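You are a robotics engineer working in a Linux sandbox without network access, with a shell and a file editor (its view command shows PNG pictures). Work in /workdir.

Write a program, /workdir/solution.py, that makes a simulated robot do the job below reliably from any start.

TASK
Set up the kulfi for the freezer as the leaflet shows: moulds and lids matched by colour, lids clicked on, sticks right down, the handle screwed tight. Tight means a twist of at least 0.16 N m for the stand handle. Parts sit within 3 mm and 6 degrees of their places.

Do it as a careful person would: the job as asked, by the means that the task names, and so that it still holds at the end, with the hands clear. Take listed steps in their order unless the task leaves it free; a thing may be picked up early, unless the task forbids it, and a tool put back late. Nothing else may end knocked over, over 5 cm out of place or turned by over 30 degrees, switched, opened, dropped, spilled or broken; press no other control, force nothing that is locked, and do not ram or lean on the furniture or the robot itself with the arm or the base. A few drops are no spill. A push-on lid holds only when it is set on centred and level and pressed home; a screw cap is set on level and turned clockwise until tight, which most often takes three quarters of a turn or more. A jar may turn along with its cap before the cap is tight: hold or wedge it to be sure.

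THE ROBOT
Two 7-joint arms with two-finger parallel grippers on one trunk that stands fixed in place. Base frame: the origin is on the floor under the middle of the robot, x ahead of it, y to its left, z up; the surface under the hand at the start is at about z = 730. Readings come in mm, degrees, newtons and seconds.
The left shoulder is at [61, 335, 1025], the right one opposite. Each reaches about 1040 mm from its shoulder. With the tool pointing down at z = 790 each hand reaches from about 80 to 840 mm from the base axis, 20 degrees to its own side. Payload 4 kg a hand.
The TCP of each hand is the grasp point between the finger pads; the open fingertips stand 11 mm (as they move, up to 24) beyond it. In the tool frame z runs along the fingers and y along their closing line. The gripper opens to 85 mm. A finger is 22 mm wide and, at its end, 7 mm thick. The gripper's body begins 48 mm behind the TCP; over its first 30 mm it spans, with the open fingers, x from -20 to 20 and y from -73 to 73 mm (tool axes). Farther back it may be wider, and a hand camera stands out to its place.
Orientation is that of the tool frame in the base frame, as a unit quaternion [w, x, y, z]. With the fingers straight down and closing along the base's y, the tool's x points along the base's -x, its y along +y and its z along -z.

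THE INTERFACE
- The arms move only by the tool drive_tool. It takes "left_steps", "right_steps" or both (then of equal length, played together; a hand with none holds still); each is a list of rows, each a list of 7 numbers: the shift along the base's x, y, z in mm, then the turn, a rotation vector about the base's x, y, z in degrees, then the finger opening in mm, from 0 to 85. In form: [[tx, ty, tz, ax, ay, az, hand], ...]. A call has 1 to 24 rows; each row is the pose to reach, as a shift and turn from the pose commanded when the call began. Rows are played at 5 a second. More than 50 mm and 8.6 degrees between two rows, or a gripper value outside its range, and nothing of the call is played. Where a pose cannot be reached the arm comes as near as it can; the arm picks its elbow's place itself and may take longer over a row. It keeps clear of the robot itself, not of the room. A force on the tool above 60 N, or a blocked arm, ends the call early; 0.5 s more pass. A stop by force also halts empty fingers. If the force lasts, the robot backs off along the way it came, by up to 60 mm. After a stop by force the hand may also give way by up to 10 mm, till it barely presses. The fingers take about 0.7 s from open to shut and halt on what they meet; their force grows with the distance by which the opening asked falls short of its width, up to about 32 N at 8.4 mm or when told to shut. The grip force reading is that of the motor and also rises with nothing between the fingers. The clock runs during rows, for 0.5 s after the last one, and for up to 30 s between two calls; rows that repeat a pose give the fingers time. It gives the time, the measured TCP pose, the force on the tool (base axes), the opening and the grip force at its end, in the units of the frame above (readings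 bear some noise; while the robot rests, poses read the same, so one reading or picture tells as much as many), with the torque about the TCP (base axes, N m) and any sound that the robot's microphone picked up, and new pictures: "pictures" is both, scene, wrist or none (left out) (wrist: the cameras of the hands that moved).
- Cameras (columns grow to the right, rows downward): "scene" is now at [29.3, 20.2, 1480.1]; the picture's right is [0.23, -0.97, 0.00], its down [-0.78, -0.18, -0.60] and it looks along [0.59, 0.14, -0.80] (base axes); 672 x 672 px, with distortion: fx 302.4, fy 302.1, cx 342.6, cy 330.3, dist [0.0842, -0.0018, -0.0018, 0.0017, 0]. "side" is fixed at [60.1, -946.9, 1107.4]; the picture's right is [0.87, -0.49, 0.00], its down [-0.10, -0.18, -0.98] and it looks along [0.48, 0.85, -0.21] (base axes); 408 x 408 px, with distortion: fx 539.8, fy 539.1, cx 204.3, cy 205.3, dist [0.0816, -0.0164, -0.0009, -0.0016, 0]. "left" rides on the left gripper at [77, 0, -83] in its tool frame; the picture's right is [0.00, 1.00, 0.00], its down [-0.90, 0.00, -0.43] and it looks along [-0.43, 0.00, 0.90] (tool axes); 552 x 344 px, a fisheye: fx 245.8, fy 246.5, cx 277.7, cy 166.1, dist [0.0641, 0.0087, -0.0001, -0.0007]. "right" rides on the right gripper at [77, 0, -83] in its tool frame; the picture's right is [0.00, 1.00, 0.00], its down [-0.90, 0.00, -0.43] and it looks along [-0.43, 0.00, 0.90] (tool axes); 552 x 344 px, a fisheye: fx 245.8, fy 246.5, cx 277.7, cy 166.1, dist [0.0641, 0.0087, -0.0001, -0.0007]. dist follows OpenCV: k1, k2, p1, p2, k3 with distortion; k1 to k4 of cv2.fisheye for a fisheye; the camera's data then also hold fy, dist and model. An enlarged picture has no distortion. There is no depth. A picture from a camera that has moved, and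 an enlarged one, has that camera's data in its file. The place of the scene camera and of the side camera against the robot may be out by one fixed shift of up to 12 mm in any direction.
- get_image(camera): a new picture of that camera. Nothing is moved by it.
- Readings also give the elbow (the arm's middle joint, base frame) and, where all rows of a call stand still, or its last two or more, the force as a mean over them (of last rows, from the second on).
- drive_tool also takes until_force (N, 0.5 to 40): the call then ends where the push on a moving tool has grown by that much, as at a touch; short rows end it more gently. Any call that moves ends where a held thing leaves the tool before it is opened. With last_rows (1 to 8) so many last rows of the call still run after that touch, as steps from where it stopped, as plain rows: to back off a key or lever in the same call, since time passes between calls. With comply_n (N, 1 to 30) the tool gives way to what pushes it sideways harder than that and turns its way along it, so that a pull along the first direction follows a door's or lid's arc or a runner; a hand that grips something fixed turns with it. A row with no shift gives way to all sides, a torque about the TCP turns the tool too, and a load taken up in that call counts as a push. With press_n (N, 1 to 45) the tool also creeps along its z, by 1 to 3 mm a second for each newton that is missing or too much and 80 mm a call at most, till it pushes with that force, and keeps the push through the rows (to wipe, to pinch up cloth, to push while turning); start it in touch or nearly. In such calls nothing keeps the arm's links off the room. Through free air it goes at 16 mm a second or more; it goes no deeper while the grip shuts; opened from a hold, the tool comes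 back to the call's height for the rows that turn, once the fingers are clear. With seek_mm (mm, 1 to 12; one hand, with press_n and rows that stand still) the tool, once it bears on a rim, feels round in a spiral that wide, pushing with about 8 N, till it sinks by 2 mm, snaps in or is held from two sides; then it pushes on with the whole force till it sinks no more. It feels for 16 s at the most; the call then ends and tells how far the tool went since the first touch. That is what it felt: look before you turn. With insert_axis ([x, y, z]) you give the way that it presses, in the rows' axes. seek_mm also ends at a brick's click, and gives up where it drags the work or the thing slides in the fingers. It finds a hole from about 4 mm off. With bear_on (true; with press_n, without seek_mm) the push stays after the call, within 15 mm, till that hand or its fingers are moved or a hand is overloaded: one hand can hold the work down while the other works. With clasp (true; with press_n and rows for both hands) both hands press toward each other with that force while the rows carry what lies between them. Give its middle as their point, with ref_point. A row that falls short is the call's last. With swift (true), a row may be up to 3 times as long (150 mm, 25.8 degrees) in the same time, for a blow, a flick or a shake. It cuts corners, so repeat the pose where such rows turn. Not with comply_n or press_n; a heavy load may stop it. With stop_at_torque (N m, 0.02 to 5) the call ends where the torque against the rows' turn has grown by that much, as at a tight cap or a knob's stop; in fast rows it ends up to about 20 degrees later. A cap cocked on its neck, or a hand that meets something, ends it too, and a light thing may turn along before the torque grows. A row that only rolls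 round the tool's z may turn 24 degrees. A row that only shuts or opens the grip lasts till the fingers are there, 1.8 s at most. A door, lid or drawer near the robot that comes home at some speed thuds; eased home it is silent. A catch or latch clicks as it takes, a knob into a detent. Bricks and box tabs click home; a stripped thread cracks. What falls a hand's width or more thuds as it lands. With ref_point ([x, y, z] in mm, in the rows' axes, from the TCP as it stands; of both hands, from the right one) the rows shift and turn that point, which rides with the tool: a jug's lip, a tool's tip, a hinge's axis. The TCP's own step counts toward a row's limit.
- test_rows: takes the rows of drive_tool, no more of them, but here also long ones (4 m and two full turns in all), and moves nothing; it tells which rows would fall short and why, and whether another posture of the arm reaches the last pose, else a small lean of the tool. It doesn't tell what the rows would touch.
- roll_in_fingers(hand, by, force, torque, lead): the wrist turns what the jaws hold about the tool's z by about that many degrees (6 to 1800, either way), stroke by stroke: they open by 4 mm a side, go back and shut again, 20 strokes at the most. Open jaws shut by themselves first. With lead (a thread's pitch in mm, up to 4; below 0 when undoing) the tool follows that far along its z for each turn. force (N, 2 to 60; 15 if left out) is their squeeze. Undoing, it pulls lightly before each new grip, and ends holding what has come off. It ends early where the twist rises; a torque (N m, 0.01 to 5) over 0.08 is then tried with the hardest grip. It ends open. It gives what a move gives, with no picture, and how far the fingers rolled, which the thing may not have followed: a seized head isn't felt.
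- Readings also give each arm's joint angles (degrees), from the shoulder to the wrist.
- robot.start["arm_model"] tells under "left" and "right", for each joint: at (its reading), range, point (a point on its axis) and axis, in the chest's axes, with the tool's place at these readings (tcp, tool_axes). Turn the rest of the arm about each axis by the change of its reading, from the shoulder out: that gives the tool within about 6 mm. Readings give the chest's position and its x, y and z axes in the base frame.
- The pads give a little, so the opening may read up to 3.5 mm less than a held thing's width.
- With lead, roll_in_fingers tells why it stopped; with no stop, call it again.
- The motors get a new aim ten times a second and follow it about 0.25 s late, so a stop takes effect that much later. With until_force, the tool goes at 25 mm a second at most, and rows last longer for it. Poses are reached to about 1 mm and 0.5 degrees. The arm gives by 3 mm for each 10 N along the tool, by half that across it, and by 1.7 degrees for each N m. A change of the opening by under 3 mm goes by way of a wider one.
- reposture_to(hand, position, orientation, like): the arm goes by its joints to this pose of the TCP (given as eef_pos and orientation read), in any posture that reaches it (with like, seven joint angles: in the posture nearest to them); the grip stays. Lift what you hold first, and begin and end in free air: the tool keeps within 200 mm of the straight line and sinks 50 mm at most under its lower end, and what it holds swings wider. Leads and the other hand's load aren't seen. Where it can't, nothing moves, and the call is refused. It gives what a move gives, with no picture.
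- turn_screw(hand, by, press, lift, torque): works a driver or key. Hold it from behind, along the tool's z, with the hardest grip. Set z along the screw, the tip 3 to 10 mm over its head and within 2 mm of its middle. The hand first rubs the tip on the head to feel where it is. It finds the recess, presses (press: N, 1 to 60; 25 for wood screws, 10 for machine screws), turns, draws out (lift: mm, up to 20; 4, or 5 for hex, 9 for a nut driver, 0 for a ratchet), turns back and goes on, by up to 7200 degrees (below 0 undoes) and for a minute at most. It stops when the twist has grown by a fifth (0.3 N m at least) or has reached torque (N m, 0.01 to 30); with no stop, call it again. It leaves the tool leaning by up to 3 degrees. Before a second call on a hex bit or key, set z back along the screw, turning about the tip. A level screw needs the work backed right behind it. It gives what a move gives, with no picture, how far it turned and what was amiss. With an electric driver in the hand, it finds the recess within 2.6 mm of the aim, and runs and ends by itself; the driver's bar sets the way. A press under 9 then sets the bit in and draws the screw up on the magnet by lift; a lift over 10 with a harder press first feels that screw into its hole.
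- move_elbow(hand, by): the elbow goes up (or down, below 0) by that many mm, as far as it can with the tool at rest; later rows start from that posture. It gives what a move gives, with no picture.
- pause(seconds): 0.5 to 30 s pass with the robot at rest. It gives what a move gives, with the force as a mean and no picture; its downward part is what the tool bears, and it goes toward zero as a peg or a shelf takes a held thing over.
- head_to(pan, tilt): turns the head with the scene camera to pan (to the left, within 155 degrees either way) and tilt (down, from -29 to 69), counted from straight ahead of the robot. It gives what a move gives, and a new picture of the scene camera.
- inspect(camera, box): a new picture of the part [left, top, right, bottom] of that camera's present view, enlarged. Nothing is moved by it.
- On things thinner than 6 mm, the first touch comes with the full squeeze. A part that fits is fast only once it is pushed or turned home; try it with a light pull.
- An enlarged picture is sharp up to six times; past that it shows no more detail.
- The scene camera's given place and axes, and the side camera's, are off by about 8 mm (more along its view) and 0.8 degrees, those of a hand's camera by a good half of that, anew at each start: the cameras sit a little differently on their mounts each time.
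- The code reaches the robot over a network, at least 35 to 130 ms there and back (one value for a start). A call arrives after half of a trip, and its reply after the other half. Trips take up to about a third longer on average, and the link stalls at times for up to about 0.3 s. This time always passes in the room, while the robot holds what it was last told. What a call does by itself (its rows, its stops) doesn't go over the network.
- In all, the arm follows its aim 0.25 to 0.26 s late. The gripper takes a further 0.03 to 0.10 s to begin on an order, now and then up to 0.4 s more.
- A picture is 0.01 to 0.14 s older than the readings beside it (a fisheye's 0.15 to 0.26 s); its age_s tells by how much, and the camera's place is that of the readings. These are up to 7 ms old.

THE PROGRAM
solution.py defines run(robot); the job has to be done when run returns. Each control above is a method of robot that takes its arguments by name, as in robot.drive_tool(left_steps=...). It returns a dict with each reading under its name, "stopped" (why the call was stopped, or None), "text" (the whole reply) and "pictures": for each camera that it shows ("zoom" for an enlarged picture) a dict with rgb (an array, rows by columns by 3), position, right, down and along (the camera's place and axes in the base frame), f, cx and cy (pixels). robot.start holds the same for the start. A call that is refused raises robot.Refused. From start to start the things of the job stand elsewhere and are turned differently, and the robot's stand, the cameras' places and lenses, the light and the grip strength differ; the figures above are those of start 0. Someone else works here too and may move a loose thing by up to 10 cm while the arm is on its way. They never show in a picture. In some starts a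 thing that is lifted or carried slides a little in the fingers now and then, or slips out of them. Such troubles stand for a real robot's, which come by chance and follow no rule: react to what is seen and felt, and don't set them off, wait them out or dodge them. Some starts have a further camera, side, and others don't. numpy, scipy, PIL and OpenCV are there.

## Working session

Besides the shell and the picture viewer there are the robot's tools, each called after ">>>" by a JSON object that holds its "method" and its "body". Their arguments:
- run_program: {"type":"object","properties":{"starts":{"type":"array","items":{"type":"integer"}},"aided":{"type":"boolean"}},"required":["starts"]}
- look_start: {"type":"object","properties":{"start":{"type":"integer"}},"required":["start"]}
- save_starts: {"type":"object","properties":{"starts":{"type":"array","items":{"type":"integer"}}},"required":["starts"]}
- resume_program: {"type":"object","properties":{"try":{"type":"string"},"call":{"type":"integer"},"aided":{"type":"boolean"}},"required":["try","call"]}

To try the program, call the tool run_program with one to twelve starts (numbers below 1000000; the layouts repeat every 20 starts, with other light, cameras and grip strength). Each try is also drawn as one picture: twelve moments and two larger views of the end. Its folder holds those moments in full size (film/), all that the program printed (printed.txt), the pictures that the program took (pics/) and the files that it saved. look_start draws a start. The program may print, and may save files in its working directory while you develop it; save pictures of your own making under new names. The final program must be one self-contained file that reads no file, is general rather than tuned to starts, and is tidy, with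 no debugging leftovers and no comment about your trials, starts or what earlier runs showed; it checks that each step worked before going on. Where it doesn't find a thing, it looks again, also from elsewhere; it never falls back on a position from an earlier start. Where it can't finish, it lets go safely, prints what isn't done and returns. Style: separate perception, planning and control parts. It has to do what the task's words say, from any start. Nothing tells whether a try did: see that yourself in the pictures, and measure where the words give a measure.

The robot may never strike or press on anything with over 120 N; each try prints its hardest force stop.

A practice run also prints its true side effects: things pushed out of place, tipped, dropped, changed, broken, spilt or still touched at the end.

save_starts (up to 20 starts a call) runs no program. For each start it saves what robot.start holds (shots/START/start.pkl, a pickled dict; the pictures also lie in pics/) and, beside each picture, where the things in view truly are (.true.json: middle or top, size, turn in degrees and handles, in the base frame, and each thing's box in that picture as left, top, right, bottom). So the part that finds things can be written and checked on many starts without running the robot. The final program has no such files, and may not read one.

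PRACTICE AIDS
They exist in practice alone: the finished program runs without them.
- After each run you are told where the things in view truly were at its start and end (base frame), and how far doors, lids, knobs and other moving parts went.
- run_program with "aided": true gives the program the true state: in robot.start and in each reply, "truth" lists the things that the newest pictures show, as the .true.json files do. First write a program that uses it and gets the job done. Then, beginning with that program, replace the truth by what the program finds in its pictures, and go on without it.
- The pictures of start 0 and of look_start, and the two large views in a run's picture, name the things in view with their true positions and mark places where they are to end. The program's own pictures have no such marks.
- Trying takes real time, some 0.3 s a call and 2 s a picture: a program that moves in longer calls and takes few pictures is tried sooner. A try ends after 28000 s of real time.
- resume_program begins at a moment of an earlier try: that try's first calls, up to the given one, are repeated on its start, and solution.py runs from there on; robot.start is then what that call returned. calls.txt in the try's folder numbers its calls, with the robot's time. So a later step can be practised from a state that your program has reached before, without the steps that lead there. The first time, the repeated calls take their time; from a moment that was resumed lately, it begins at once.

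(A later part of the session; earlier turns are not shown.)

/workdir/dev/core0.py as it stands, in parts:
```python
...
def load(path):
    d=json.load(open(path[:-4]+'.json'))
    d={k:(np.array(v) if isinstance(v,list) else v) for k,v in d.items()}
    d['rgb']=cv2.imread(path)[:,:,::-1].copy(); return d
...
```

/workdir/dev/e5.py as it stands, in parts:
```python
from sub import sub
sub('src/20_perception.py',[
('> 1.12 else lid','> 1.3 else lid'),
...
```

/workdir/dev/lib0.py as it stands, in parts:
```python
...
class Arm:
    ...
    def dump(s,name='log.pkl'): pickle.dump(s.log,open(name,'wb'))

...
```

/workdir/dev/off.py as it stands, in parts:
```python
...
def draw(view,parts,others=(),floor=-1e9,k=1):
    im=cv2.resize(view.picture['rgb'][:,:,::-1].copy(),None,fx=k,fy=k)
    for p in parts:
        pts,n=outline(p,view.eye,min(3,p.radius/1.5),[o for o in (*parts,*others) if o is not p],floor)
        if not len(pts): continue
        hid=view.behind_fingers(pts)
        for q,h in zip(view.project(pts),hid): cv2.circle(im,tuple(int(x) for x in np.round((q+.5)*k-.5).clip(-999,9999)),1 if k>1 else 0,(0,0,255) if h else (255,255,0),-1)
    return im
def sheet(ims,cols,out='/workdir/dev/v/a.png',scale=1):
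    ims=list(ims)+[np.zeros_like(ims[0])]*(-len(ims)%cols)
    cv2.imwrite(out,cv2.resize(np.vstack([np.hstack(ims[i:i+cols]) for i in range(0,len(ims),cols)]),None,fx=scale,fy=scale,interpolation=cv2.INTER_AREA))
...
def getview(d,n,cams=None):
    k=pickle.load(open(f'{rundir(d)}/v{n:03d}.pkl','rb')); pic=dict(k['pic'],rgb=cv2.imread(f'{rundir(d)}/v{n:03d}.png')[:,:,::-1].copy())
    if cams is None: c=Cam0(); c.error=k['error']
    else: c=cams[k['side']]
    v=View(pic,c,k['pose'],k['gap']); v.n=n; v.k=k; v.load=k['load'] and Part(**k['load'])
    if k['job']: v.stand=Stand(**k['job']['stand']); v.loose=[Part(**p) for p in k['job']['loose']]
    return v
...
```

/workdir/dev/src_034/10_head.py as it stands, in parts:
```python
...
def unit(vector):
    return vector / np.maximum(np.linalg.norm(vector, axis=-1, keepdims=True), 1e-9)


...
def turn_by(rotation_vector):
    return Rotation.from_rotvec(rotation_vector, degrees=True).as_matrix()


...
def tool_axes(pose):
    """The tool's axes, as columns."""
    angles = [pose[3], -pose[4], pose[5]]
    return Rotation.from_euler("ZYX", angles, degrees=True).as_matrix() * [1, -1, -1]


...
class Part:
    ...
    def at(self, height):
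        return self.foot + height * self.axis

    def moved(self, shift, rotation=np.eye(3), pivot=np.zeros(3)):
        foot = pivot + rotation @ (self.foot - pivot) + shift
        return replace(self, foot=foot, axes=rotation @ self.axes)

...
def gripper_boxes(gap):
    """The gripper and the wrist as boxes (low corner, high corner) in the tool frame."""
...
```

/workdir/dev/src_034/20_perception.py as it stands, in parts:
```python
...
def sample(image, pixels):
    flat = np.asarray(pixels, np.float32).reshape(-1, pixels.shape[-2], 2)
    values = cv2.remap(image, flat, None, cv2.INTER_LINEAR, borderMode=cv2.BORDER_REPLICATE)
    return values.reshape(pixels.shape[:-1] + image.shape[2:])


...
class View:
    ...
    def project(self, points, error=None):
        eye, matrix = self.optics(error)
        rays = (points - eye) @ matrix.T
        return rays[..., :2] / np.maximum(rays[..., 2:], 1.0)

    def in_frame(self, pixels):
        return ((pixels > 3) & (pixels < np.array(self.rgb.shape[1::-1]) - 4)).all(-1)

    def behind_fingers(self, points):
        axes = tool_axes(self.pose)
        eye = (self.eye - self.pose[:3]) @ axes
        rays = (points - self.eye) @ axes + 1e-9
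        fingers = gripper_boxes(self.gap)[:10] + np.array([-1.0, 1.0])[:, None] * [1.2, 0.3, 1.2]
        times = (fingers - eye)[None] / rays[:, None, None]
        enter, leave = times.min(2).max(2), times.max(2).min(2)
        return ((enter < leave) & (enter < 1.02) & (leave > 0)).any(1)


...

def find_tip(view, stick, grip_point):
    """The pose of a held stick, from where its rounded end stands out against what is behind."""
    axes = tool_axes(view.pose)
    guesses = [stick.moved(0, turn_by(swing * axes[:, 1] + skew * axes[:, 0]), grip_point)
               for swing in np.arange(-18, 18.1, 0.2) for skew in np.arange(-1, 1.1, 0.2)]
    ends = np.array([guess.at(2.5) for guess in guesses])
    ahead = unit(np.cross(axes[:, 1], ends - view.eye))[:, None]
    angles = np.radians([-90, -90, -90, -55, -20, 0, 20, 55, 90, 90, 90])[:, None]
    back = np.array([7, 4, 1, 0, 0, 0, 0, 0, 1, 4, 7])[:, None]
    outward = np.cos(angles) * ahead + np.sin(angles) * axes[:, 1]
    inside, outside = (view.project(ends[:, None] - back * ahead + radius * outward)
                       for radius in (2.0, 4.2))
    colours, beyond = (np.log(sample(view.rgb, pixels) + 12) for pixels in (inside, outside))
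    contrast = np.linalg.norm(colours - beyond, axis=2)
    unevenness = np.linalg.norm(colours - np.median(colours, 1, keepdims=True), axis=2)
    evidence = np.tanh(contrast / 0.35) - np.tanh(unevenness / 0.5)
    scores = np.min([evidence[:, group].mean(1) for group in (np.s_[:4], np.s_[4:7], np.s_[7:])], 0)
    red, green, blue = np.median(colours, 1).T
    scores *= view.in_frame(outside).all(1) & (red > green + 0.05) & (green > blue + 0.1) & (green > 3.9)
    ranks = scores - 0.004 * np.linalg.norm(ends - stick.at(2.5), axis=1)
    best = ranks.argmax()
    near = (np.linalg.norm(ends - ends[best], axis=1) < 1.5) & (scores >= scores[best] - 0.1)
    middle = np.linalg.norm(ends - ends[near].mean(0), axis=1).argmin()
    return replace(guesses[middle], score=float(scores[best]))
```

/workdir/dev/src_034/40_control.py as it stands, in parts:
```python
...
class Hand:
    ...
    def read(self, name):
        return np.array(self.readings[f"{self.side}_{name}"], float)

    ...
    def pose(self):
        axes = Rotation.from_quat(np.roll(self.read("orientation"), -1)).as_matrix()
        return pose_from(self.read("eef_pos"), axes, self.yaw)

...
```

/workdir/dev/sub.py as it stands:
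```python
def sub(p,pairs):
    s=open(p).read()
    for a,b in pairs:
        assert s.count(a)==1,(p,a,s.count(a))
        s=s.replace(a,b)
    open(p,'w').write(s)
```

```bash
cd /workdir/dev; cat off.py; cat lg.sh; cat dbg.py; cat build.sh; cat sub.py; ls ../runs | tail -15
```

```text
import sys,glob,json,time,pickle
import numpy as np
np.set_printoptions(suppress=True,precision=2,linewidth=200)
for f in sorted(glob.glob('/workdir/dev/src/*.py')): exec(compile(open(f).read(),f,'exec'))
def loadpic(path):
    d=json.load(open(path[:-4]+'.json'))
    d={k:(np.array(v) if isinstance(v,list) else v) for k,v in d.items()}
    d['rgb']=cv2.imread(path)[:,:,::-1].copy(); return d
class Cam0:
    def __init__(s): s.error=np.zeros(6)
def toolpose(p):
    a=np.radians(25.5); y=p['right']; z=np.cos(a)*p['along']-np.sin(a)*p['down']; x=np.cross(y,z)
    R=np.c_[x,y,z]; e=Rotation.from_matrix(R*[1,-1,-1]).as_euler('ZYX',degrees=True)
    return np.r_[p['position']-R@[77,0,-83],e[0],-e[1],e[2]]
def mkview(path,cam,gap): p=loadpic(path); return View(p,cam,toolpose(p),gap)
def draw(view,parts,others=(),floor=-1e9,k=1):
    im=cv2.resize(view.picture['rgb'][:,:,::-1].copy(),None,fx=k,fy=k)
    for p in parts:
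        pts,n=outline(p,view.eye,min(3,p.radius/1.5),[o for o in (*parts,*others) if o is not p],floor)
        if not len(pts): continue
        hid=view.behind_fingers(pts)
        for q,h in zip(view.project(pts),hid): cv2.circle(im,tuple(int(x) for x in np.round((q+.5)*k-.5).clip(-999,9999)),1 if k>1 else 0,(0,0,255) if h else (255,255,0),-1)
    return im
def sheet(ims,cols,out='/workdir/dev/v/a.png',scale=1):
    ims=list(ims)+[np.zeros_like(ims[0])]*(-len(ims)%cols)
    cv2.imwrite(out,cv2.resize(np.vstack([np.hstack(ims[i:i+cols]) for i in range(0,len(ims),cols)]),None,fx=scale,fy=scale,interpolation=cv2.INTER_AREA))
def rundir(r): return glob.glob(f'/workdir/runs/{r}')[0]
def getview(d,n,cams=None):
    k=pickle.load(open(f'{rundir(d)}/v{n:03d}.pkl','rb')); pic=dict(k['pic'],rgb=cv2.imread(f'{rundir(d)}/v{n:03d}.png')[:,:,::-1].copy())
    if cams is None: c=Cam0(); c.error=k['error']
    else: c=cams[k['side']]
    v=View(pic,c,k['pose'],k['gap']); v.n=n; v.k=k; v.load=k['load'] and Part(**k['load'])
    if k['job']: v.stand=Stand(**k['job']['stand']); v.loose=[Part(**p) for p in k['job']['loose']]
    return v
def P_(p): return "%s(%.1f,%.1f,%.1f t%.1f s%.2f)" % (p.name, *p.foot, p.tilt, p.score)
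#!/bin/bash
# lg.sh run from to : compact log
sed -n "${2:-1},${3:-9999}p" /workdir/runs/$1*/log.txt | sed "s/ elb \[[^]]*\]//; s/stopped in row \([0-9]*\) ([a-z]* hand): the force on the tool changed.*/TOUCH \1/; s/{'until_force': \([0-9.]*\)}/uf\1/; s/, 'insert_axis': \[0, 0, -1\]//; s/  */ /g; s/; the commanded.*//" | cut -c1-${W:-230}


# ---------------- development hooks ----------------
import pickle as _pk, time as _tm, traceback as _tb, json as _js
np.set_printoptions(suppress=True, precision=2, linewidth=220)
_LOG = open("log.txt", "w"); _S = {"n": 0, "r": None, "aided": False, "t0": _tm.time()}
def _log(*a):
    print("%6.1f" % (_S["r"]["t"] if _S["r"] else 0), *a, file=_LOG, flush=True)
def _p(p): return "%s(%.1f,%.1f,%.1f t%.1f s%.2f)" % (p.name, *p.foot, p.tilt, p.score)
_drive = Hand.drive
def _drive2(self, poses, **o):
    _S["r"] = self.readings
    try:
        out = _drive(self, poses, **o)
    finally:
        r = self.readings
        extra = [l[:150] for l in r["text"].split("\n") if not l.startswith(("t:", "left_", "right_", "chest", "head pan")) and "joints allow" not in l]
        _log(" drive", self.side[0], len(poses), o or "", "->", np.round(self.pose, 1), "miss", np.round((poses[-1] - self.pose)[:3], 1), "gap", float(self.read("finger_gap")), "F", self.read("wrist_force"), "Tz", float(self.read("wrist_torque")[2]), "elb", self.read("joint angles").astype(int), *extra)
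    return out
Hand.drive = _drive2
_look = Hand.look
def _look2(self, *a, **k):
    v = _look(self, *a, **k); _S["n"] += 1; v.n = _S["n"]
    cv2.imwrite("v%03d.png" % v.n, v.picture["rgb"][:, :, ::-1])
    _pk.dump(dict(pic={k: x for k, x in v.picture.items() if k != "rgb"}, side=self.side, pose=v.pose, gap=v.gap, error=self.camera.error, load=None if self.load is None else vars(self.held), job=_state()), open("v%03d.pkl" % v.n, "wb"))
    _log("LOOK", v.n); return v
Hand.look = _look2
def _state():
    j = _S.get("job")
    return j and dict(stand=vars(j.stand), loose=[vars(p) for p in j.loose], board=j.board, racks=j.racks, wall=j.wall, errors={s: h.camera.error for s, h in j.hands.items()})
_init = Job.__init__
def _init2(self, robot):
    _init(self, robot); _S["job"] = self
Job.__init__ = _init2
_fit = fit
def fit(views, parts, *a, **k):
    r = _fit(views, parts, *a, **k)
    if _S.get("quiet"): pass
    elif len(parts) > 1: _log("   fit", [v.n for v in views], _p(r[0]), "moved", np.round(r[0].foot - parts[0].foot, 1), np.array([p.score for p in r]), views[0].camera.error if k.get("calibrate") else "")
    elif len(views) < 3 and "windows" in k and k["windows"] != (7, 4, 2.5, 2.5): _log("   fit", [v.n for v in views], _p(r[0]), "moved", np.round(r[0].foot - parts[0].foot, 1), "axis", np.round(np.degrees(r[0].axis[:2]), 1))
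    return r
def _held(f):
    def g(view, part, *a):
        r = f(view, part, *a); ax = a[1] if len(a) > 1 else tool_axes(view.pose)
        _log("   HELD", view.n, _p(r), "foot off (tool)", np.round((r.foot - part.foot) @ ax, 1), "turn", np.round(np.degrees(np.cross(part.axis, r.axis)) @ ax, 1)); return r
    return g
find_held, find_tip = _held(find_held), _held(find_tip)
def _wrap(name, show=lambda self, r: ""):
    if not hasattr(Job, name): return
    f = getattr(Job, name)
    def g(self, *a, **k):
        _log(">>", name, *[_p(x) if isinstance(x, Part) else x.side if isinstance(x, Hand) else np.round(x, 1) if isinstance(x, np.ndarray) else x if isinstance(x, (int, str, float)) else "" for x in a])
        try: r = f(self, *a, **k)
        except Exception as e:
            _log("!!", name, type(e).__name__, e); raise
        _log("<<", name, show(self, r)); return r
    setattr(Job, name, g)
_wrap("survey", lambda s, r: "stand %s %.1f board %d wall %d " % (s.stand.middle, s.stand.yaw, len(s.board), s.wall) + " ".join(_p(p) for p in s.loose))
for _n in ("pick", "put_in", "insert", "screw", "tighten", "pinch", "drag_clear", "hand_over", "clear_hands", "grasp", "put_back", "sight", "refind_stand"): _wrap(_n)
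_wrap("examine", lambda s, r: _p(r) + " mid %s axis %s" % (r.middle, r.axis))
_plan_rescue = plan_rescue
def plan_rescue(*a):
    t = _tm.time(); r = _plan_rescue(*a)
    _log("   RESCUE", r and (r[0].side, "h", r[0].height, "open", round(r[0].opening), np.round(r[0].pose, 1), "cost", round(r[0].cost, 1), "axis(tool)", np.round(in_tool(r[0].part, r[0].pose).axis, 2), "slot", r[1].slot, "lean", r[1].lean), "%.0f s" % (_tm.time() - t)); return r
_plan_drag = plan_drag
def plan_drag(*a):
    t = _tm.time(); r = _plan_drag(*a)
    _log("   DRAG", r and (r[0].side, "h", r[0].height, "open", round(r[0].opening), np.round(r[0].pose, 1), "cost", round(r[0].cost, 1), "shift", np.round(r[1])), "%.0f s" % (_tm.time() - t)); return r
_find_fallen = find_fallen
def find_fallen(*a):
    t = _tm.time(); _S["quiet"] = True; r = _find_fallen(*a); _S["quiet"] = False
    _log("   FALLEN", [v.n for v in a[0]], r and (_p(r), np.round(r.middle, 1), np.round(r.axis, 2)), "%.0f s" % (_tm.time() - t)); return r
_run = run
def run(robot):
    try: _run(robot)
    except Exception:
        _log(_tb.format_exc()); print(_tb.format_exc()[-150:])
    _log("real", _tm.time() - _S["t0"])
class _Spy:
    def __init__(s, r): s.__dict__["r"] = r; s.__dict__["seen"] = {}
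    def __getattr__(s, n):
        f = getattr(s.r, n)
        if not callable(f) or n == "Refused": return f
        def g(*a, **k):
            out = f(*a, **k); _S["calls"] = _S.get("calls", 0) + 1
            try:
                T = out.get("truth") or []
                T = T["things"] if isinstance(T, dict) else T
                ch = []
                for t in T:
                    p = np.array(t["centre"], float); old = s.seen.setdefault(t["name"], [])
                    if not any(np.linalg.norm(o - p) < 1.8 for o in old):
                        ch.append("%s(%d,%d,%d y%d t%d)" % (t["name"].replace(" kulfi", "").replace("kulfi ", ""), *p, t["yaw"], t["tilt"])); old.append(p)
                if ch: _log("   TRUTH call", _S["calls"], *ch)
            except Exception as e: _log("truth?", repr(e), str(out.get("truth"))[:300])
            return out
        return g
_run2 = run
def run(robot): _run2(_Spy(robot))
#!/bin/bash
# build.sh [final] : joins the sources; without "final" the development hooks are appended
cd /workdir; cat dev/src/*.py > solution.py
[ "$1" = final ] || cat dev/dbg.py $1 >> solution.py
python3 -m py_compile solution.py
def sub(p,pairs):
    s=open(p).read()
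    for a,b in pairs:
        assert s.count(a)==1,(p,a,s.count(a))
        s=s.replace(a,b)
    open(p,'w').write(s)
032_start7
033_start13
033_start18
033_start6
033_start7
034_start40
034_start41
034_start42
034_start43
034_start44
034_start45
034_start46
034_start47
035_start41
035_start45
```

```bash
cd /workdir/dev; W=230 ./lg.sh 035_start45 640 800
```

```text
 700.4 >> pick left stick(544.4,-218.5,735.7 t3.0 s0.87) -48.88267797012766 25
 705.0 drive l 16 -> [ 546.5 -220.2 911.1 -48.8 25. -0.1] miss [-0.9 0.4 -2.6] gap 22.4 F [ 0.3 0.5 -0.5] Tz 0.02
 705.0 LOOK 70
 705.0 fit [70] stick(542.1,-218.5,735.7 t3.1 s0.99) moved [ 0.6 -1. 0. ] axis [ 2.4 -1.9]
 705.0 >> grasp left stick(542.1,-218.5,735.7 t3.1 s0.99) -48.88267797012766 25
 708.1 drive l 7 uf6 -> [ 542.4 -220.5 857.7 -48.8 25. -0.1] miss [ 1. 0.7 -0.1] gap 22.4 F [-0.4 -0.3 0.3] Tz -0.01
 708.1 TRUTH call 303 stick(544,-222,798 y-90 t3)
 709.3 drive l 1 -> [ 542.5 -220.1 857.9 -48.8 24.9 0.1] miss [ 0.6 0.1 -0.3] gap 6.1 F [1. 0.8 0.5] Tz -0.01
 709.3 << grasp 
 709.3 TRUTH call 304 stick(545,-222,832 y-90 t3)
 711.1 drive l 6 -> [ 543.5 -220. 892.5 -48.8 25. -0.1] miss [-0.4 -0. 0.1] gap 6.1 F [-0.8 0.3 -0.2] Tz 0.01
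 711.1 << pick 
 711.1 >> put_in left 4 [743.3 46.6 882.1 -12.9 25. 0. ]
 711.1 >> sight left 4 [743.3 46.6 882.1 -12.9 25. 0. ]
 711.1 TRUTH call 305 stick(736,49,919 y-54 t0)
 715.3 drive l 17 -> [730.6 50. 978.9 -13.1 28.1 -0. ] miss [ 1.1 -0.8 1.2] gap 6.1 F [ 0.6 0.3 -0.5] Tz 0.0
 715.3 LOOK 71
 715.3 LOOK 72
 715.3 HELD 72 stick(751.4,43.6,858.1 t8.5 s0.34) foot off (tool) [15.1 1.4 6.7] turn [-0.6 8.4 -0.3]
 715.3 fit [71] base(695.8,82.1,730.0 t0.0 s0.97) moved [0.3 0.7 0. ] [0.97 0.91 0. 0.84 1. 0.96 0.97] 
 715.3 LOOK 73
 715.3 fit [73] orange lid(747.5,45.2,812.5 t0.0 s0.85) moved [-0.2 -1.3 -0.1] axis [0. 0.]
 715.3 TRUTH call 309 stick(730,51,921 y-54 t8)
 718.8 drive l 9 -> [732.6 49.4 981. -13.1 19.8 0.9] miss [ 0.8 0.2 -0.3] gap 6.1 F [ 0.9 0.4 -1.5] Tz 0.0
 718.8 LOOK 74
 718.8 LOOK 75
 718.8 HELD 75 stick(758.9,42.2,860.8 t12.1 s0.39) foot off (tool) [22.6 1.5 5.5] turn [-0.7 11.7 -0.4]
 718.8 fit [74] base(695.9,82.1,730.0 t0.0 s0.97) moved [ 0.1 -0. 0. ] [0.97 1. 0. 0.72 1. 0.91 0.97] 
 718.8 LOOK 76
 718.8 fit [76] orange lid(747.2,45.1,812.5 t0.0 s0.95) moved [ 0.4 -1.3 -0.1] axis [0. 0.]
 718.8 TRUTH call 313 stick(718,55,921 y-55 t18)
 723.3 drive l 11 -> [731. 51.4 980.3 -13.2 9.8 1. ] miss [ 0.5 -0.8 0.9] gap 6.1 F [ 0.8 0.3 -0.3] Tz 0.03
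 723.3 LOOK 77
 723.3 LOOK 78
 723.3 HELD 78 stick(761.2,41.9,861.1 t15.3 s0.39) foot off (tool) [26. 1.6 0.5] turn [-0.8 13.1 -0.5]
 723.3 fit [77] base(695.7,82.0,730.0 t0.0 s0.87) moved [-0.2 -0.1 0. ] [0.87 0.98 1. 0.56 0.99 0.95 0.95] 
 723.3 LOOK 79
 723.3 fit [79] orange lid(747.1,45.1,812.5 t0.0 s0.95) moved [ 0.5 -1.2 -0.1] axis [0. 0.]
 723.3 TRUTH call 317 stick(697,62,922 y-56 t23)
 727.9 drive l 12 -> [714.8 57.9 980. -13.2 5.2 0.4] miss [ 1. -0.6 -0.2] gap 6.1 F [-0.6 0.2 1.3] Tz -0.01
 727.9 LOOK 80
 727.9 LOOK 81
 727.9 HELD 81 stick(761.1,41.9,867.3 t25.1 s0.41) foot off (tool) [27.6 1.2 -6.2] turn [-0.7 14.2 -0.5]
 727.9 fit [80] base(695.7,82.0,730.0 t0.0 s0.94) moved [ 0. -0.1 0. ] [0.94 0.93 0.88 0.96 0.99 0.93 0.97] 
 727.9 LOOK 82
 727.9 fit [82] orange lid(747.1,45.2,812.3 t0.0 s0.95) moved [-0.4 -1. -0.3] axis [0. 0.]
 727.9 TRUTH call 321 stick(667,72,935 y-58 t28)
 731.3 drive l 15 -> [689.2 66.4 990.4 -13.6 0.4 -0.1] miss [ 13.8 -3.3 -14.2] gap 6.1 F [-0.2 -0.3 -0.2] Tz 0.0 left hand out of reach, approached as far as the arm can: row 6 (row 6: the arm is stretched; short by 14.0 mm and 1.
 731.3 !! sight Trouble the left hand was stopped: out of reach
 731.3 !! put_in Trouble the left hand was stopped: out of reach
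 731.3 >> clear_hands
 731.3 >> put_back left
 731.3 TRUTH call 322 stick(667,72,941 y-58 t28)
 732.6 drive l 19 -> [688.8 66.8 997.3 -13.6 0.5 -0.1] miss [-167.7 -263.1 -106.6] gap 6.1 F [ 0.9 0. -0.1] Tz 0.0 left hand out of reach, approached as far as the arm can: row 1 (row 1: joint 4 at its end (1 is at the shoulder); 
 732.6 !! put_back Trouble the left hand was stopped: out of reach
 732.6 !! clear_hands Trouble the left hand was stopped: out of reach
 732.6 >> clear_hands
 732.6 >> put_back left
 732.6 TRUTH call 323 stick(665,73,946 y-58 t28)
 733.6 drive l 19 -> [ 687.7 67.9 1001.9 -13.6 0.6 -0. ] miss [-166.6 -264.2 -111.2] gap 6.1 F [-0.2 0.3 -0.3] Tz 0.02 left hand out of reach, approached as far as the arm can: row 1 (row 1: joint 4 at its end (1 is at the shoulde
 733.6 !! put_back Trouble the left hand was stopped: out of reach
 733.6 !! clear_hands Trouble the left hand was stopped: out of reach
 733.6 >> clear_hands
 733.6 >> put_back left
 733.6 TRUTH call 324 stick(665,73,949 y-58 t27)
 734.6 drive l 19 -> [ 687.2 67.9 1005.3 -13.7 0.8 -0.1] miss [-166.1 -264.2 -114.6] gap 6.1 F [ 0.3 -0.6 -0.1] Tz 0.01 left hand out of reach, approached as far as the arm can: row 1 (row 1: joint 4 at its end (1 is at the should
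 734.6 !! put_back Trouble the left hand was stopped: out of reach
 734.6 !! clear_hands Trouble the left hand was stopped: out of reach
 734.6 >> clear_hands
 734.6 >> put_back left
 734.6 TRUTH call 325 stick(519,-102,962 y-85 t31)
 740.6 drive l 19 -> [ 537.1 -120.5 1016.2 -40.6 -2.6 2.2] miss [ -16. -75.8 -125.5] gap 6.1 F [-0.3 -0.5 0.4] Tz 0.01 left hand out of reach, approached as far as the arm can: row 10 (row 10: joint 4, 6 at its end (1 is at the sh
 740.6 !! put_back Trouble the left hand was stopped: out of reach
 740.6 !! clear_hands Trouble the left hand was stopped: out of reach
 740.6 >> clear_hands
 740.6 >> put_back left
 740.6 TRUTH call 326 stick(490,-137,943 y-92 t32)
 743.3 drive l 12 -> [ 505.7 -158.5 996.9 -47.3 -3.3 3. ] miss [ 15.4 -37.8 -106.2] gap 6.1 F [ 0.3 0.5 -0.3] Tz 0.04 left hand out of reach, approached as far as the arm can: row 5 (row 5: joint 4, 6 at its end (1 is at the shoul
 743.3 !! put_back Trouble the left hand was stopped: out of reach
 743.3 !! clear_hands Trouble the left hand was stopped: out of reach
 743.3 >> clear_hands
 743.3 >> put_back left
 743.3 TRUTH call 327 stick(483,-141,941 y-93 t32)
 746.4 drive l 10 -> [ 498.2 -163.4 994.6 -48.4 -3.8 3.1] miss [ 22.9 -32.9 -103.9] gap 6.1 F [ 0.5 -0.4 0.4] Tz 0.02 left hand out of reach, approached as far as the arm can: row 4 (row 4: joint 4, 6 at its end (1 is at the shoul
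 746.4 !! put_back Trouble the left hand was stopped: out of reach
 746.4 !! clear_hands Trouble the left hand was stopped: out of reach
 746.4 >> clear_hands
 746.4 >> put_back left
 746.4 TRUTH call 328 stick(480,-145,938 y-94 t32)
 749.8 drive l 10 -> [ 495.7 -167.8 991.8 -48.9 -3.7 3.2] miss [ 25.4 -28.5 -101.1] gap 6.1 F [-0.3 0.1 0.9] Tz 0.0 left hand out of reach, approached as far as the arm can: row 4 (row 4: joint 4, 6 at its end (1 is at the shoulde
 749.8 !! put_back Trouble the left hand was stopped: out of reach
 749.8 !! clear_hands Trouble the left hand was stopped: out of reach
 749.8 real 1239.8410670757294
```

```bash
cd /workdir/dev; cat > /tmp/a.py <<'E'
from off import *
ims=[]
for n in (72,75,78,81):
    v=getview('035_start45',n); 
    ims.append(draw(v,[v.load],k=1))
print([i.shape for i in ims])
sheet(ims,2,scale=1)
E
PYTHONPATH=. python3 /tmp/a.py
```

```text
Traceback (most recent call last):
  File "/tmp/a.py", line 1, in <module>
    from off import *
  File "/workdir/dev/off.py", line 4, in <module>
    for f in sorted(glob.glob('/workdir/dev/src/*.py')): exec(compile(open(f).read(),f,'exec'))
                                                         ~~~~^^^^^^^^^^^^^^^^^^^^^^^^^^^^^^^^^^
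  File "/workdir/dev/src/10_head.py", line 11, in <module>
    import cv2
ModuleNotFoundError: No module named 'cv2'
```

View /workdir/dev/v/a.png

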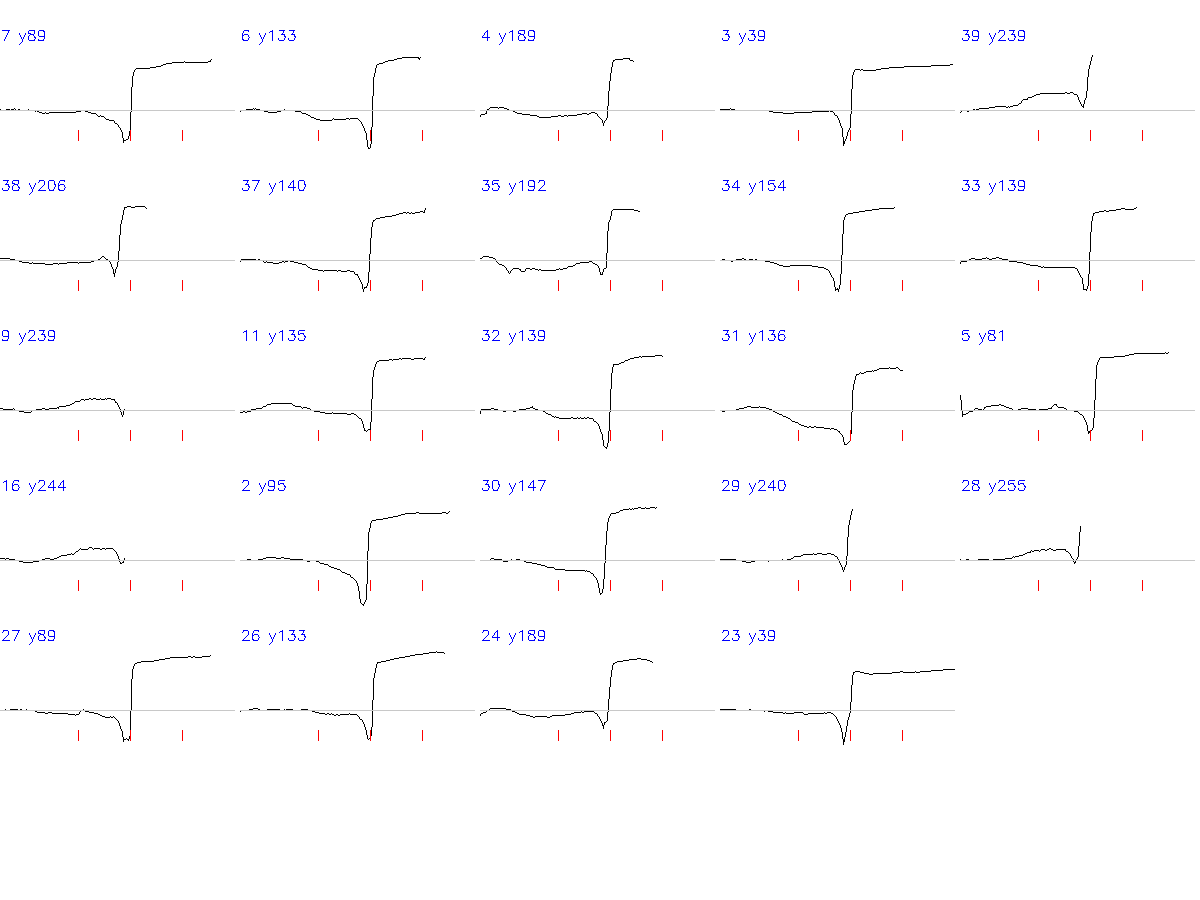

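```bash
cd /workdir/dev; echo $PYTHONPATH; cat > py <<'E'
#!/bin/bash
cd /workdir/dev; PYTHONPATH=/workdir/dev:$PYTHONPATH exec python3 "$@"
E
chmod +x py; ./py /tmp/a.py
```

```text
[(552, 552, 3), (552, 552, 3), (552, 552, 3), (552, 552, 3)]
```

View /workdir/dev/v/a.png

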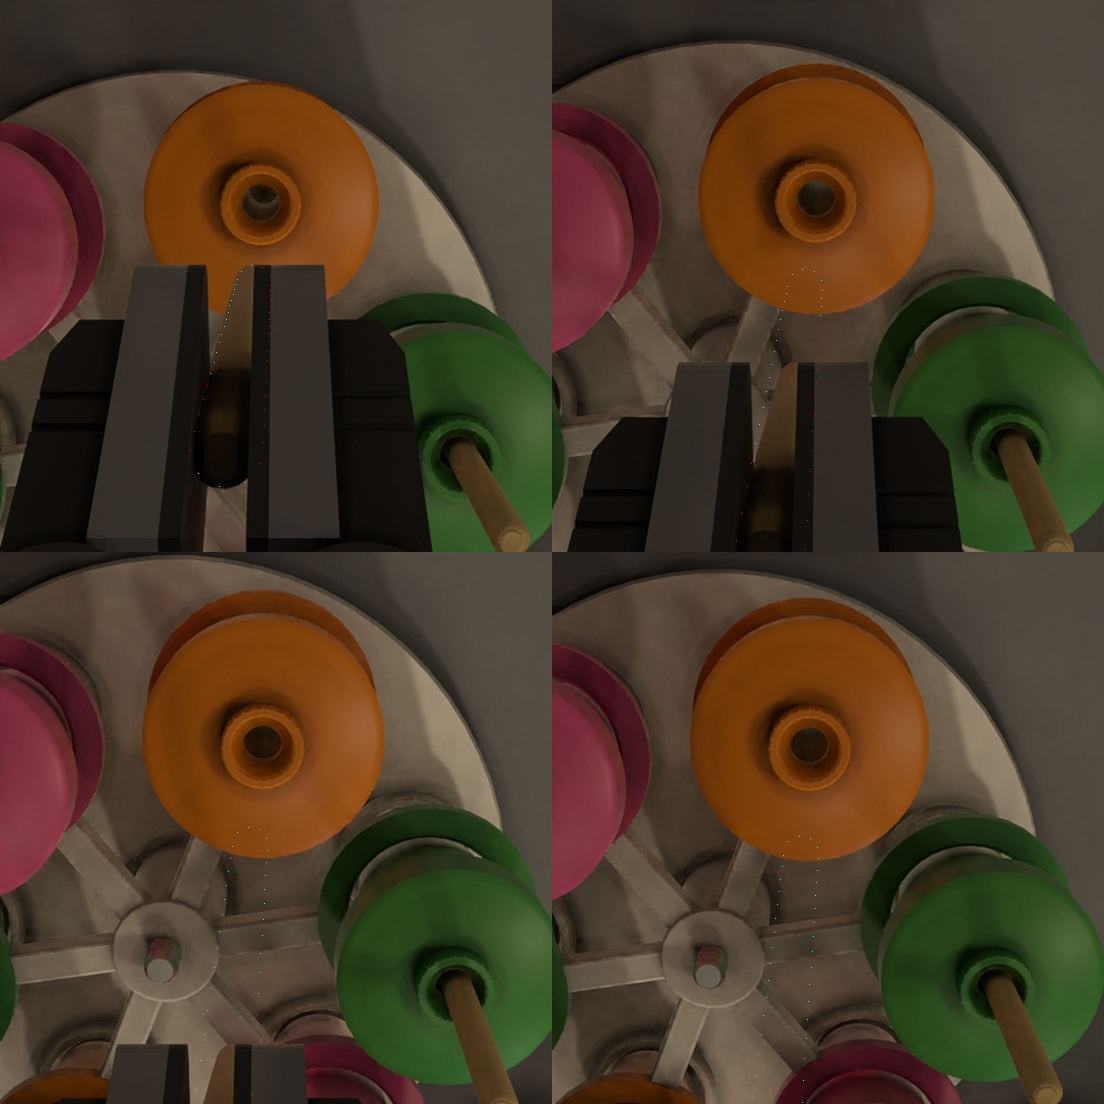

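```bash
cd /workdir/dev; cat > t26.py <<'E'
from off import *
import re,os
rows=[]
for d in sorted(glob.glob('/workdir/runs/0[23]*')):
    if not os.path.exists(d+'/log.txt'): continue
    r=os.path.basename(d)
    for l in open(d+'/log.txt'):
        m=re.search(r'HELD (\d+) stick\((\S+),(\S+),(\S+) t(\S+) s(\S+)\) foot off \(tool\) \[(.*?)\] turn \[(.*?)\]',l)
        if m:
            n=int(m[1])
            try: v=getview(r,n)
            except Exception as e: continue
            if v.load is None or v.load.kind!='stick': continue
            rows.append((r,n,float(m[6]),np.array(m[8].split(),float)[1],v.pose[4]))
pickle.dump(rows,open('/tmp/tips.pkl','wb'))
print(len(rows)); 
from collections import Counter
print(Counter(r[0][:3] for r in rows))
for r in rows:
    if r[2]<0.5 or abs(r[3])>2: print(r[0],r[1],'s%.2f swing %.1f lean %.0f'%r[2:])
print(np.histogram([r[4] for r in rows],bins=np.arange(-10,50,5)))
E
./py t26.py
```

```text
114
Counter({'030': 38, '025': 17, '035': 16, '023': 15, '028': 12, '024': 7, '029': 4, '032': 4, '027': 1})
023_start23 52 s0.81 swing 6.6 lean 13
023_start23 57 s0.78 swing 4.2 lean 18
024_start27 39 s0.49 swing -0.4 lean 12
024_start27 42 s0.43 swing 0.4 lean 12
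024_start27 54 s0.83 swing 5.0 lean 19
025_start29 54 s0.36 swing -0.4 lean 12
025_start30 68 s0.45 swing -1.2 lean 28
025_start30 71 s0.42 swing -1.0 lean 28
028_start32 47 s0.48 swing 0.2 lean 12
030_start34 41 s0.48 swing 0.4 lean 12
030_start34 53 s0.50 swing -6.2 lean 28
030_start34 56 s0.65 swing 5.8 lean 34
030_start34 59 s0.45 swing 0.2 lean 29
030_start35 59 s0.49 swing 0.2 lean 28
035_start45 47 s0.56 swing 2.4 lean 12
035_start45 50 s0.45 swing -0.0 lean 10
035_start45 72 s0.34 swing 8.4 lean 28
035_start45 75 s0.39 swing 11.7 lean 20
035_start45 78 s0.39 swing 13.1 lean 10
035_start45 81 s0.41 swing 14.2 lean 5
(array([ 0,  0,  0, 10, 53, 25, 12, 13,  1,  0,  0]), array([-10,  -5,   0,   5,  10,  15,  20,  25,  30,  35,  40,  45]))
```

```bash
cd /workdir/dev; cat > /tmp/a.py <<'E'
from off import *
ims=[]
for r,n in (('025_start30',68),('030_start34',53),('030_start34',56),('030_start34',59),('030_start35',59),('025_start29',54)):
    v=getview(r,n); t=find_tip(v,v.load,v.load.at(113))
    im=draw(v,[v.load],k=1)
    for p,c in ((t,(0,255,0)),(v.load,(255,0,255))):
        q=v.project(p.at(2.5)); cv2.circle(im,tuple(int(x) for x in q),3,c,1)
    cv2.putText(im,'%s %d s%.2f'%(r,n,t.score),(5,20),0,0.6,(255,255,255))
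    ims.append(im)
sheet(ims,3,scale=.8)
E
./py /tmp/a.py
```

```text
(no output)
```

View /workdir/dev/v/a.png

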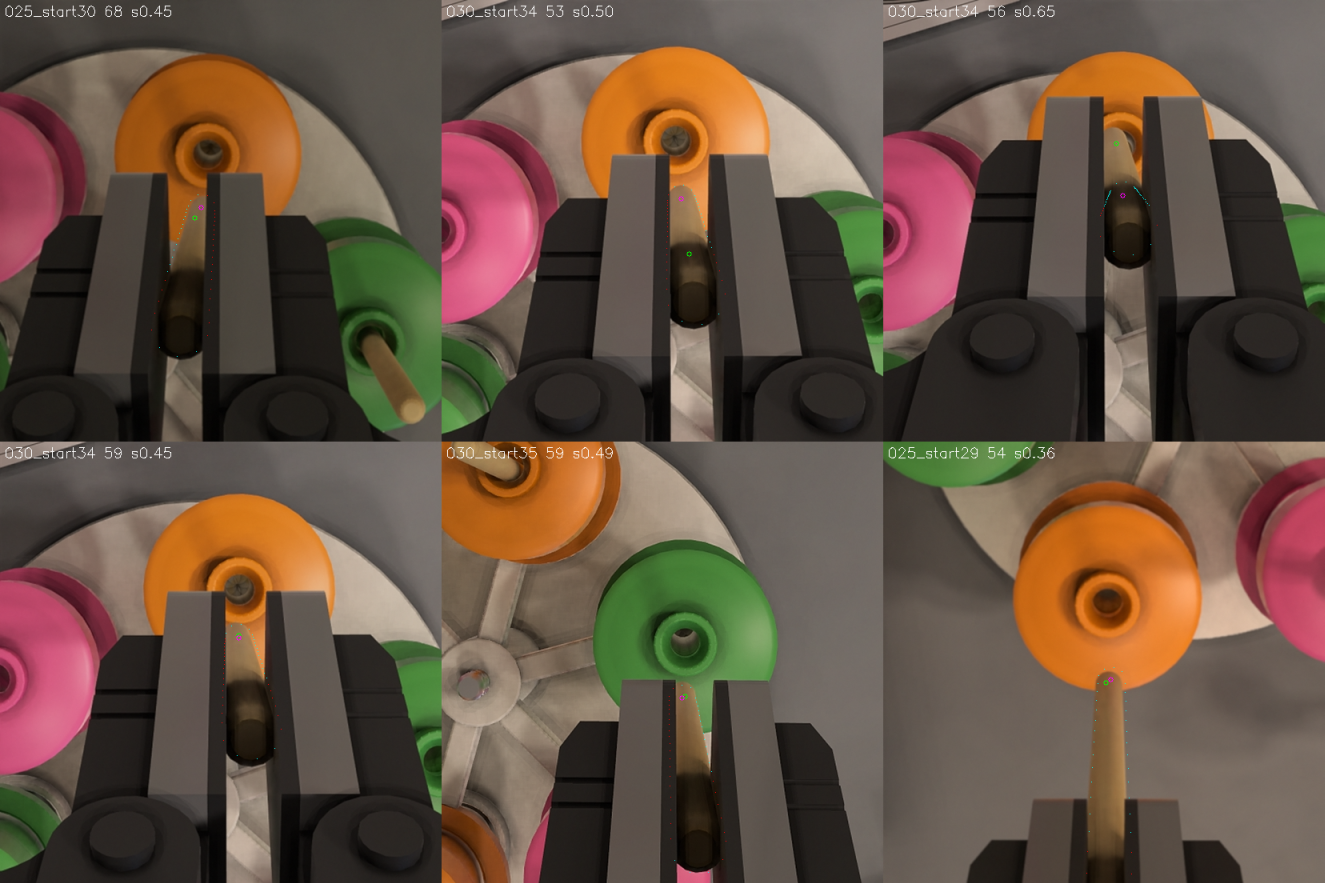

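```bash
cd /workdir/dev; cat > /tmp/p.py <<'E'
from sub import sub
sub('src/20_perception.py',[
('''    inside, outside = (view.project(ends[:, None] - back * ahead + radius * outward)
                       for radius in (2.0, 4.2))
    colours, beyond = (np.log(sample(view.rgb, pixels) + 12) for pixels in (inside, outside))
    contrast = np.linalg.norm(colours - beyond, axis=2)
''','''    inside, outside = (ends[:, None] - back * ahead + radius * outward for radius in (2.0, 4.2))
    shaft = np.array([[guess.at(height) for height in (15, 30, 45, 60)] for guess in guesses])
    colours, behind, along = (np.log(sample(view.rgb, view.project(points)) + 12)
                              for points in (inside, outside, shaft))
    contrast = np.linalg.norm(colours - behind, axis=2)
'''),
('''    scores *= view.in_frame(outside).all(1) & (red > green + 0.05) & (green > blue + 0.1) & (green > 3.9)
''','''    scores *= (red > green + 0.05) & (green > blue + 0.1) & (green > 3.9)
    scores *= view.in_frame(view.project(outside)).all(1) & ~view.behind_fingers(outside[:, 3:8]).any(1)
    other_hue = np.ptp(along - np.median(colours, 1, keepdims=True), axis=2) > 0.3
    scores *= (other_hue & ~view.behind_fingers(shaft)).sum(1) < 2
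'''),
('''        times = (fingers - eye)[None] / rays[:, None, None]
        enter, leave = times.min(2).max(2), times.max(2).min(2)
        return ((enter < leave) & (enter < 1.02) & (leave > 0)).any(1)
''','''        times = (fingers - eye) / rays[..., None, None, :]
        enter, leave = times.min(-2).max(-1), times.max(-2).min(-1)
        return ((enter < leave) & (enter < 1.02) & (leave > 0)).any(-1)
'''),
])
E
./py /tmp/p.py; cat > t27.py <<'E'
from off import *
rows=pickle.load(open('/tmp/tips.pkl','rb'))
for r,n,s,sw,lean in rows:
    v=getview(r,n); t=find_tip(v,v.load,v.load.at(113))
    sw2=(np.degrees(np.cross(v.load.axis,t.axis))@tool_axes(v.pose))[1]
    if abs(t.score-s)>0.08 or abs(sw-sw2)>0.5 or t.score<0.45: print(r,n,'lean %.0f  old s%.2f sw %.1f  new s%.2f sw %.1f'%(lean,s,sw,t.score,sw2))
E
./py t27.py
```

```text
023_start23 49 lean 26  old s0.77 sw -0.8  new s0.66 sw -1.0
024_start27 42 lean 12  old s0.43 sw 0.4  new s0.43 sw 0.4
024_start27 51 lean 27  old s0.59 sw 0.4  new s0.47 sw -0.0
025_start29 54 lean 12  old s0.36 sw -0.4  new s0.36 sw -0.4
025_start30 65 lean 22  old s0.62 sw -0.6  new s0.38 sw -0.0
025_start30 68 lean 28  old s0.45 sw -1.2  new s0.24 sw 7.2
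025_start30 71 lean 28  old s0.42 sw -1.0  new s0.13 sw 8.6
028_start31 65 lean 23  old s0.62 sw 0.2  new s0.12 sw 1.4
028_start31 69 lean 28  old s0.54 sw 0.2  new s0.25 sw 16.0
030_start34 59 lean 29  old s0.45 sw 0.2  new s0.39 sw -0.4
030_start34 67 lean 29  old s0.53 sw 1.4  new s0.40 sw 1.0
030_start35 51 lean 28  old s0.61 sw -0.2  new s0.22 sw 15.8
030_start35 55 lean 27  old s0.62 sw -0.6  new s0.48 sw -0.8
030_start35 59 lean 28  old s0.49 sw 0.2  new s0.19 sw -1.4
035_start45 47 lean 12  old s0.56 sw 2.4  new s0.53 sw 3.4
035_start45 50 lean 10  old s0.45 sw -0.0  new s0.45 sw -0.0
035_start45 72 lean 28  old s0.34 sw 8.4  new s0.36 sw 10.9
035_start45 75 lean 20  old s0.39 sw 11.7  new s0.32 sw 9.0
035_start45 78 lean 10  old s0.39 sw 13.1  new s0.28 sw -2.4
035_start45 81 lean 5  old s0.41 sw 14.2  new s0.23 sw -2.2
```

```bash
cd /workdir/dev; cat > /tmp/p.py <<'E'
from sub import sub
s=open('src/20_perception.py').read()
i=s.index('def find_tip')
s=s[:i]+'''def find_tip(view, stick, grip_point):
    """The pose of a held stick, from where its rounded end stands out past the fingers."""
    axes = tool_axes(view.pose)
    guesses = [stick.moved(0, turn_by(swing * axes[:, 1] + skew * axes[:, 0]), grip_point)
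               for swing in np.arange(-18, 18.1, 0.2) for skew in np.arange(-1, 1.1, 0.2)]
    shafts = np.array([guess.at(np.arange(2.5, 80, 4)[:, None]) for guess in guesses])
    ends, in_sight = shafts[:, 0], ~view.behind_fingers(shafts, gap=0)
    ahead = unit(np.cross(axes[:, 1], ends - view.eye))[:, None]
    angles = np.radians([-90, -90, -90, -55, -20, 0, 20, 55, 90, 90, 90])[:, None]
    back = np.array([7, 4, 1, 0, 0, 0, 0, 0, 1, 4, 7])[:, None]
    outward = np.cos(angles) * ahead + np.sin(angles) * axes[:, 1]
    inside, outside = (view.project(ends[:, None] - back * ahead + radius * outward)
                       for radius in (2.0, 4.2))
    colours, behind, along = (np.log(sample(view.rgb, pixels) + 12)
                              for pixels in (inside, outside, view.project(shafts)))
    colour = np.median(colours, 1, keepdims=True)
    contrast, unevenness = (np.linalg.norm(colours - other, axis=2) for other in (behind, colour))
    evidence = np.tanh(contrast / 0.35) - np.tanh(unevenness / 0.5)
    scores = np.min([evidence[:, group].mean(1) for group in (np.s_[:4], np.s_[4:7], np.s_[7:])], 0)
    red, green, blue = colour[:, 0].T
    scores *= view.in_frame(outside).all(1) & (red > green + 0.05) & (green > blue + 0.1) & (green > 3.9)
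    scores *= in_sight[:, 0] & ((in_sight & (np.ptp(along - colour, axis=2) > 0.3)).sum(1) < 2)
    ranks = scores - 0.006 * np.linalg.norm(ends - stick.at(2.5), axis=1)
    best = ranks.argmax()
    near = (np.linalg.norm(ends - ends[best], axis=1) < 1.5) & (scores >= scores[best] - 0.1)
    middle = np.linalg.norm(ends - ends[near].mean(0), axis=1).argmin()
    return replace(guesses[middle], score=float(ranks[best]))

'''
open('src/20_perception.py','w').write(s)
sub('src/20_perception.py',[
('''    def behind_fingers(self, points):
''','''    def behind_fingers(self, points, gap=None):
'''),
('''        fingers = gripper_boxes(self.gap)[:10] + np.array([-1.0, 1.0])[:, None] * [1.2, 0.3, 1.2]
''','''        fingers = gripper_boxes(self.gap if gap is None else gap)[:10] + np.outer([-1, 1], [1.2, 0.3, 1.2])
'''),
])
E
./py /tmp/p.py; ./py t27.py
```

```text
023_start23 49 lean 26  old s0.77 sw -0.8  new s-0.00 sw -0.0
023_start24 57 lean 28  old s0.64 sw -0.4  new s-0.00 sw -0.0
024_start27 42 lean 12  old s0.43 sw 0.4  new s0.42 sw 0.4
024_start27 48 lean 22  old s0.67 sw -0.2  new s0.66 sw 0.4
024_start27 51 lean 27  old s0.59 sw 0.4  new s-0.00 sw -0.0
025_start29 54 lean 12  old s0.36 sw -0.4  new s0.35 sw -0.4
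025_start30 65 lean 22  old s0.62 sw -0.6  new s-0.00 sw -0.0
025_start30 68 lean 28  old s0.45 sw -1.2  new s0.14 sw 6.8
025_start30 71 lean 28  old s0.42 sw -1.0  new s0.03 sw 8.6
028_start31 65 lean 23  old s0.62 sw 0.2  new s-0.00 sw -0.0
028_start31 69 lean 28  old s0.54 sw 0.2  new s0.18 sw 7.4
030_start33 72 lean 21  old s0.80 sw 0.2  new s-0.00 sw -0.0
030_start33 84 lean 23  old s0.55 sw -0.4  new s0.10 sw 1.4
030_start34 53 lean 28  old s0.50 sw -6.2  new s0.24 sw 8.0
030_start34 56 lean 34  old s0.65 sw 5.8  new s0.16 sw 14.8
030_start34 59 lean 29  old s0.45 sw 0.2  new s0.20 sw 9.2
030_start34 63 lean 22  old s0.61 sw -0.0  new s-0.00 sw -0.0
030_start34 67 lean 29  old s0.53 sw 1.4  new s-0.00 sw -0.0
030_start35 51 lean 28  old s0.61 sw -0.2  new s-0.00 sw -0.0
030_start35 55 lean 27  old s0.62 sw -0.6  new s-0.00 sw -0.0
030_start35 59 lean 28  old s0.49 sw 0.2  new s-0.00 sw -0.0
030_start37 69 lean 22  old s0.65 sw 0.2  new s0.21 sw 1.8
032_start4 107 lean 25  old s0.84 sw 0.4  new s0.08 sw 5.8
035_start45 47 lean 12  old s0.56 sw 2.4  new s0.49 sw 3.4
035_start45 50 lean 10  old s0.45 sw -0.0  new s0.45 sw -0.0
035_start45 72 lean 28  old s0.34 sw 8.4  new s-0.00 sw -0.0
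035_start45 75 lean 20  old s0.39 sw 11.7  new s0.16 sw 4.0
035_start45 78 lean 10  old s0.39 sw 13.1  new s0.25 sw -2.4
035_start45 81 lean 5  old s0.41 sw 14.2  new s0.20 sw -2.2
```

```bash
cd /workdir/dev; cat > /tmp/p.py <<'E'
from sub import sub
sub('src/20_perception.py',[
('''    scores *= in_sight[:, 0] & ((in_sight & (np.ptp(along - colour, axis=2) > 0.3)).sum(1) < 2)
''','''    scores *= (in_sight & (np.ptp(along - colour, axis=2) > 0.3)).sum(1) < 2
    scores -= 0.25 * ~in_sight[:, 0]            # the slit between the pads shows little
'''),
('''from where its rounded end stands out past the fingers.''','''from where its rounded end stands out against what is behind.'''),
])
E
./py /tmp/p.py; ./py t27.py
```

```text
023_start23 49 lean 26  old s0.77 sw -0.8  new s0.51 sw -0.8
023_start24 57 lean 28  old s0.64 sw -0.4  new s0.39 sw -0.4
024_start27 42 lean 12  old s0.43 sw 0.4  new s0.42 sw 0.4
024_start27 48 lean 22  old s0.67 sw -0.2  new s0.66 sw 0.4
024_start27 51 lean 27  old s0.59 sw 0.4  new s0.33 sw 0.4
025_start29 54 lean 12  old s0.36 sw -0.4  new s0.35 sw -0.4
025_start30 65 lean 22  old s0.62 sw -0.6  new s0.36 sw -0.6
025_start30 68 lean 28  old s0.45 sw -1.2  new s0.19 sw -1.2
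025_start30 71 lean 28  old s0.42 sw -1.0  new s0.15 sw -1.0
028_start31 65 lean 23  old s0.62 sw 0.2  new s0.37 sw 0.2
028_start31 69 lean 28  old s0.54 sw 0.2  new s0.29 sw 0.2
030_start33 72 lean 21  old s0.80 sw 0.2  new s0.54 sw 0.2
030_start33 84 lean 23  old s0.55 sw -0.4  new s0.29 sw -0.4
030_start34 53 lean 28  old s0.50 sw -6.2  new s0.24 sw 8.0
030_start34 56 lean 34  old s0.65 sw 5.8  new s0.33 sw 5.8
030_start34 59 lean 29  old s0.45 sw 0.2  new s0.20 sw 9.2
030_start34 63 lean 22  old s0.61 sw -0.0  new s0.35 sw -0.0
030_start34 67 lean 29  old s0.53 sw 1.4  new s0.26 sw 1.4
030_start35 51 lean 28  old s0.61 sw -0.2  new s0.36 sw -0.2
030_start35 55 lean 27  old s0.62 sw -0.6  new s0.35 sw -0.6
030_start35 59 lean 28  old s0.49 sw 0.2  new s0.24 sw 0.2
030_start37 69 lean 22  old s0.65 sw 0.2  new s0.40 sw 0.2
032_start4 107 lean 25  old s0.84 sw 0.4  new s0.58 sw 0.4
035_start45 47 lean 12  old s0.56 sw 2.4  new s0.49 sw 3.4
035_start45 50 lean 10  old s0.45 sw -0.0  new s0.45 sw -0.0
035_start45 72 lean 28  old s0.34 sw 8.4  new s-0.06 sw 5.6
035_start45 75 lean 20  old s0.39 sw 11.7  new s0.16 sw 4.0
035_start45 78 lean 10  old s0.39 sw 13.1  new s0.25 sw -2.4
035_start45 81 lean 5  old s0.41 sw 14.2  new s0.20 sw -2.2
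```

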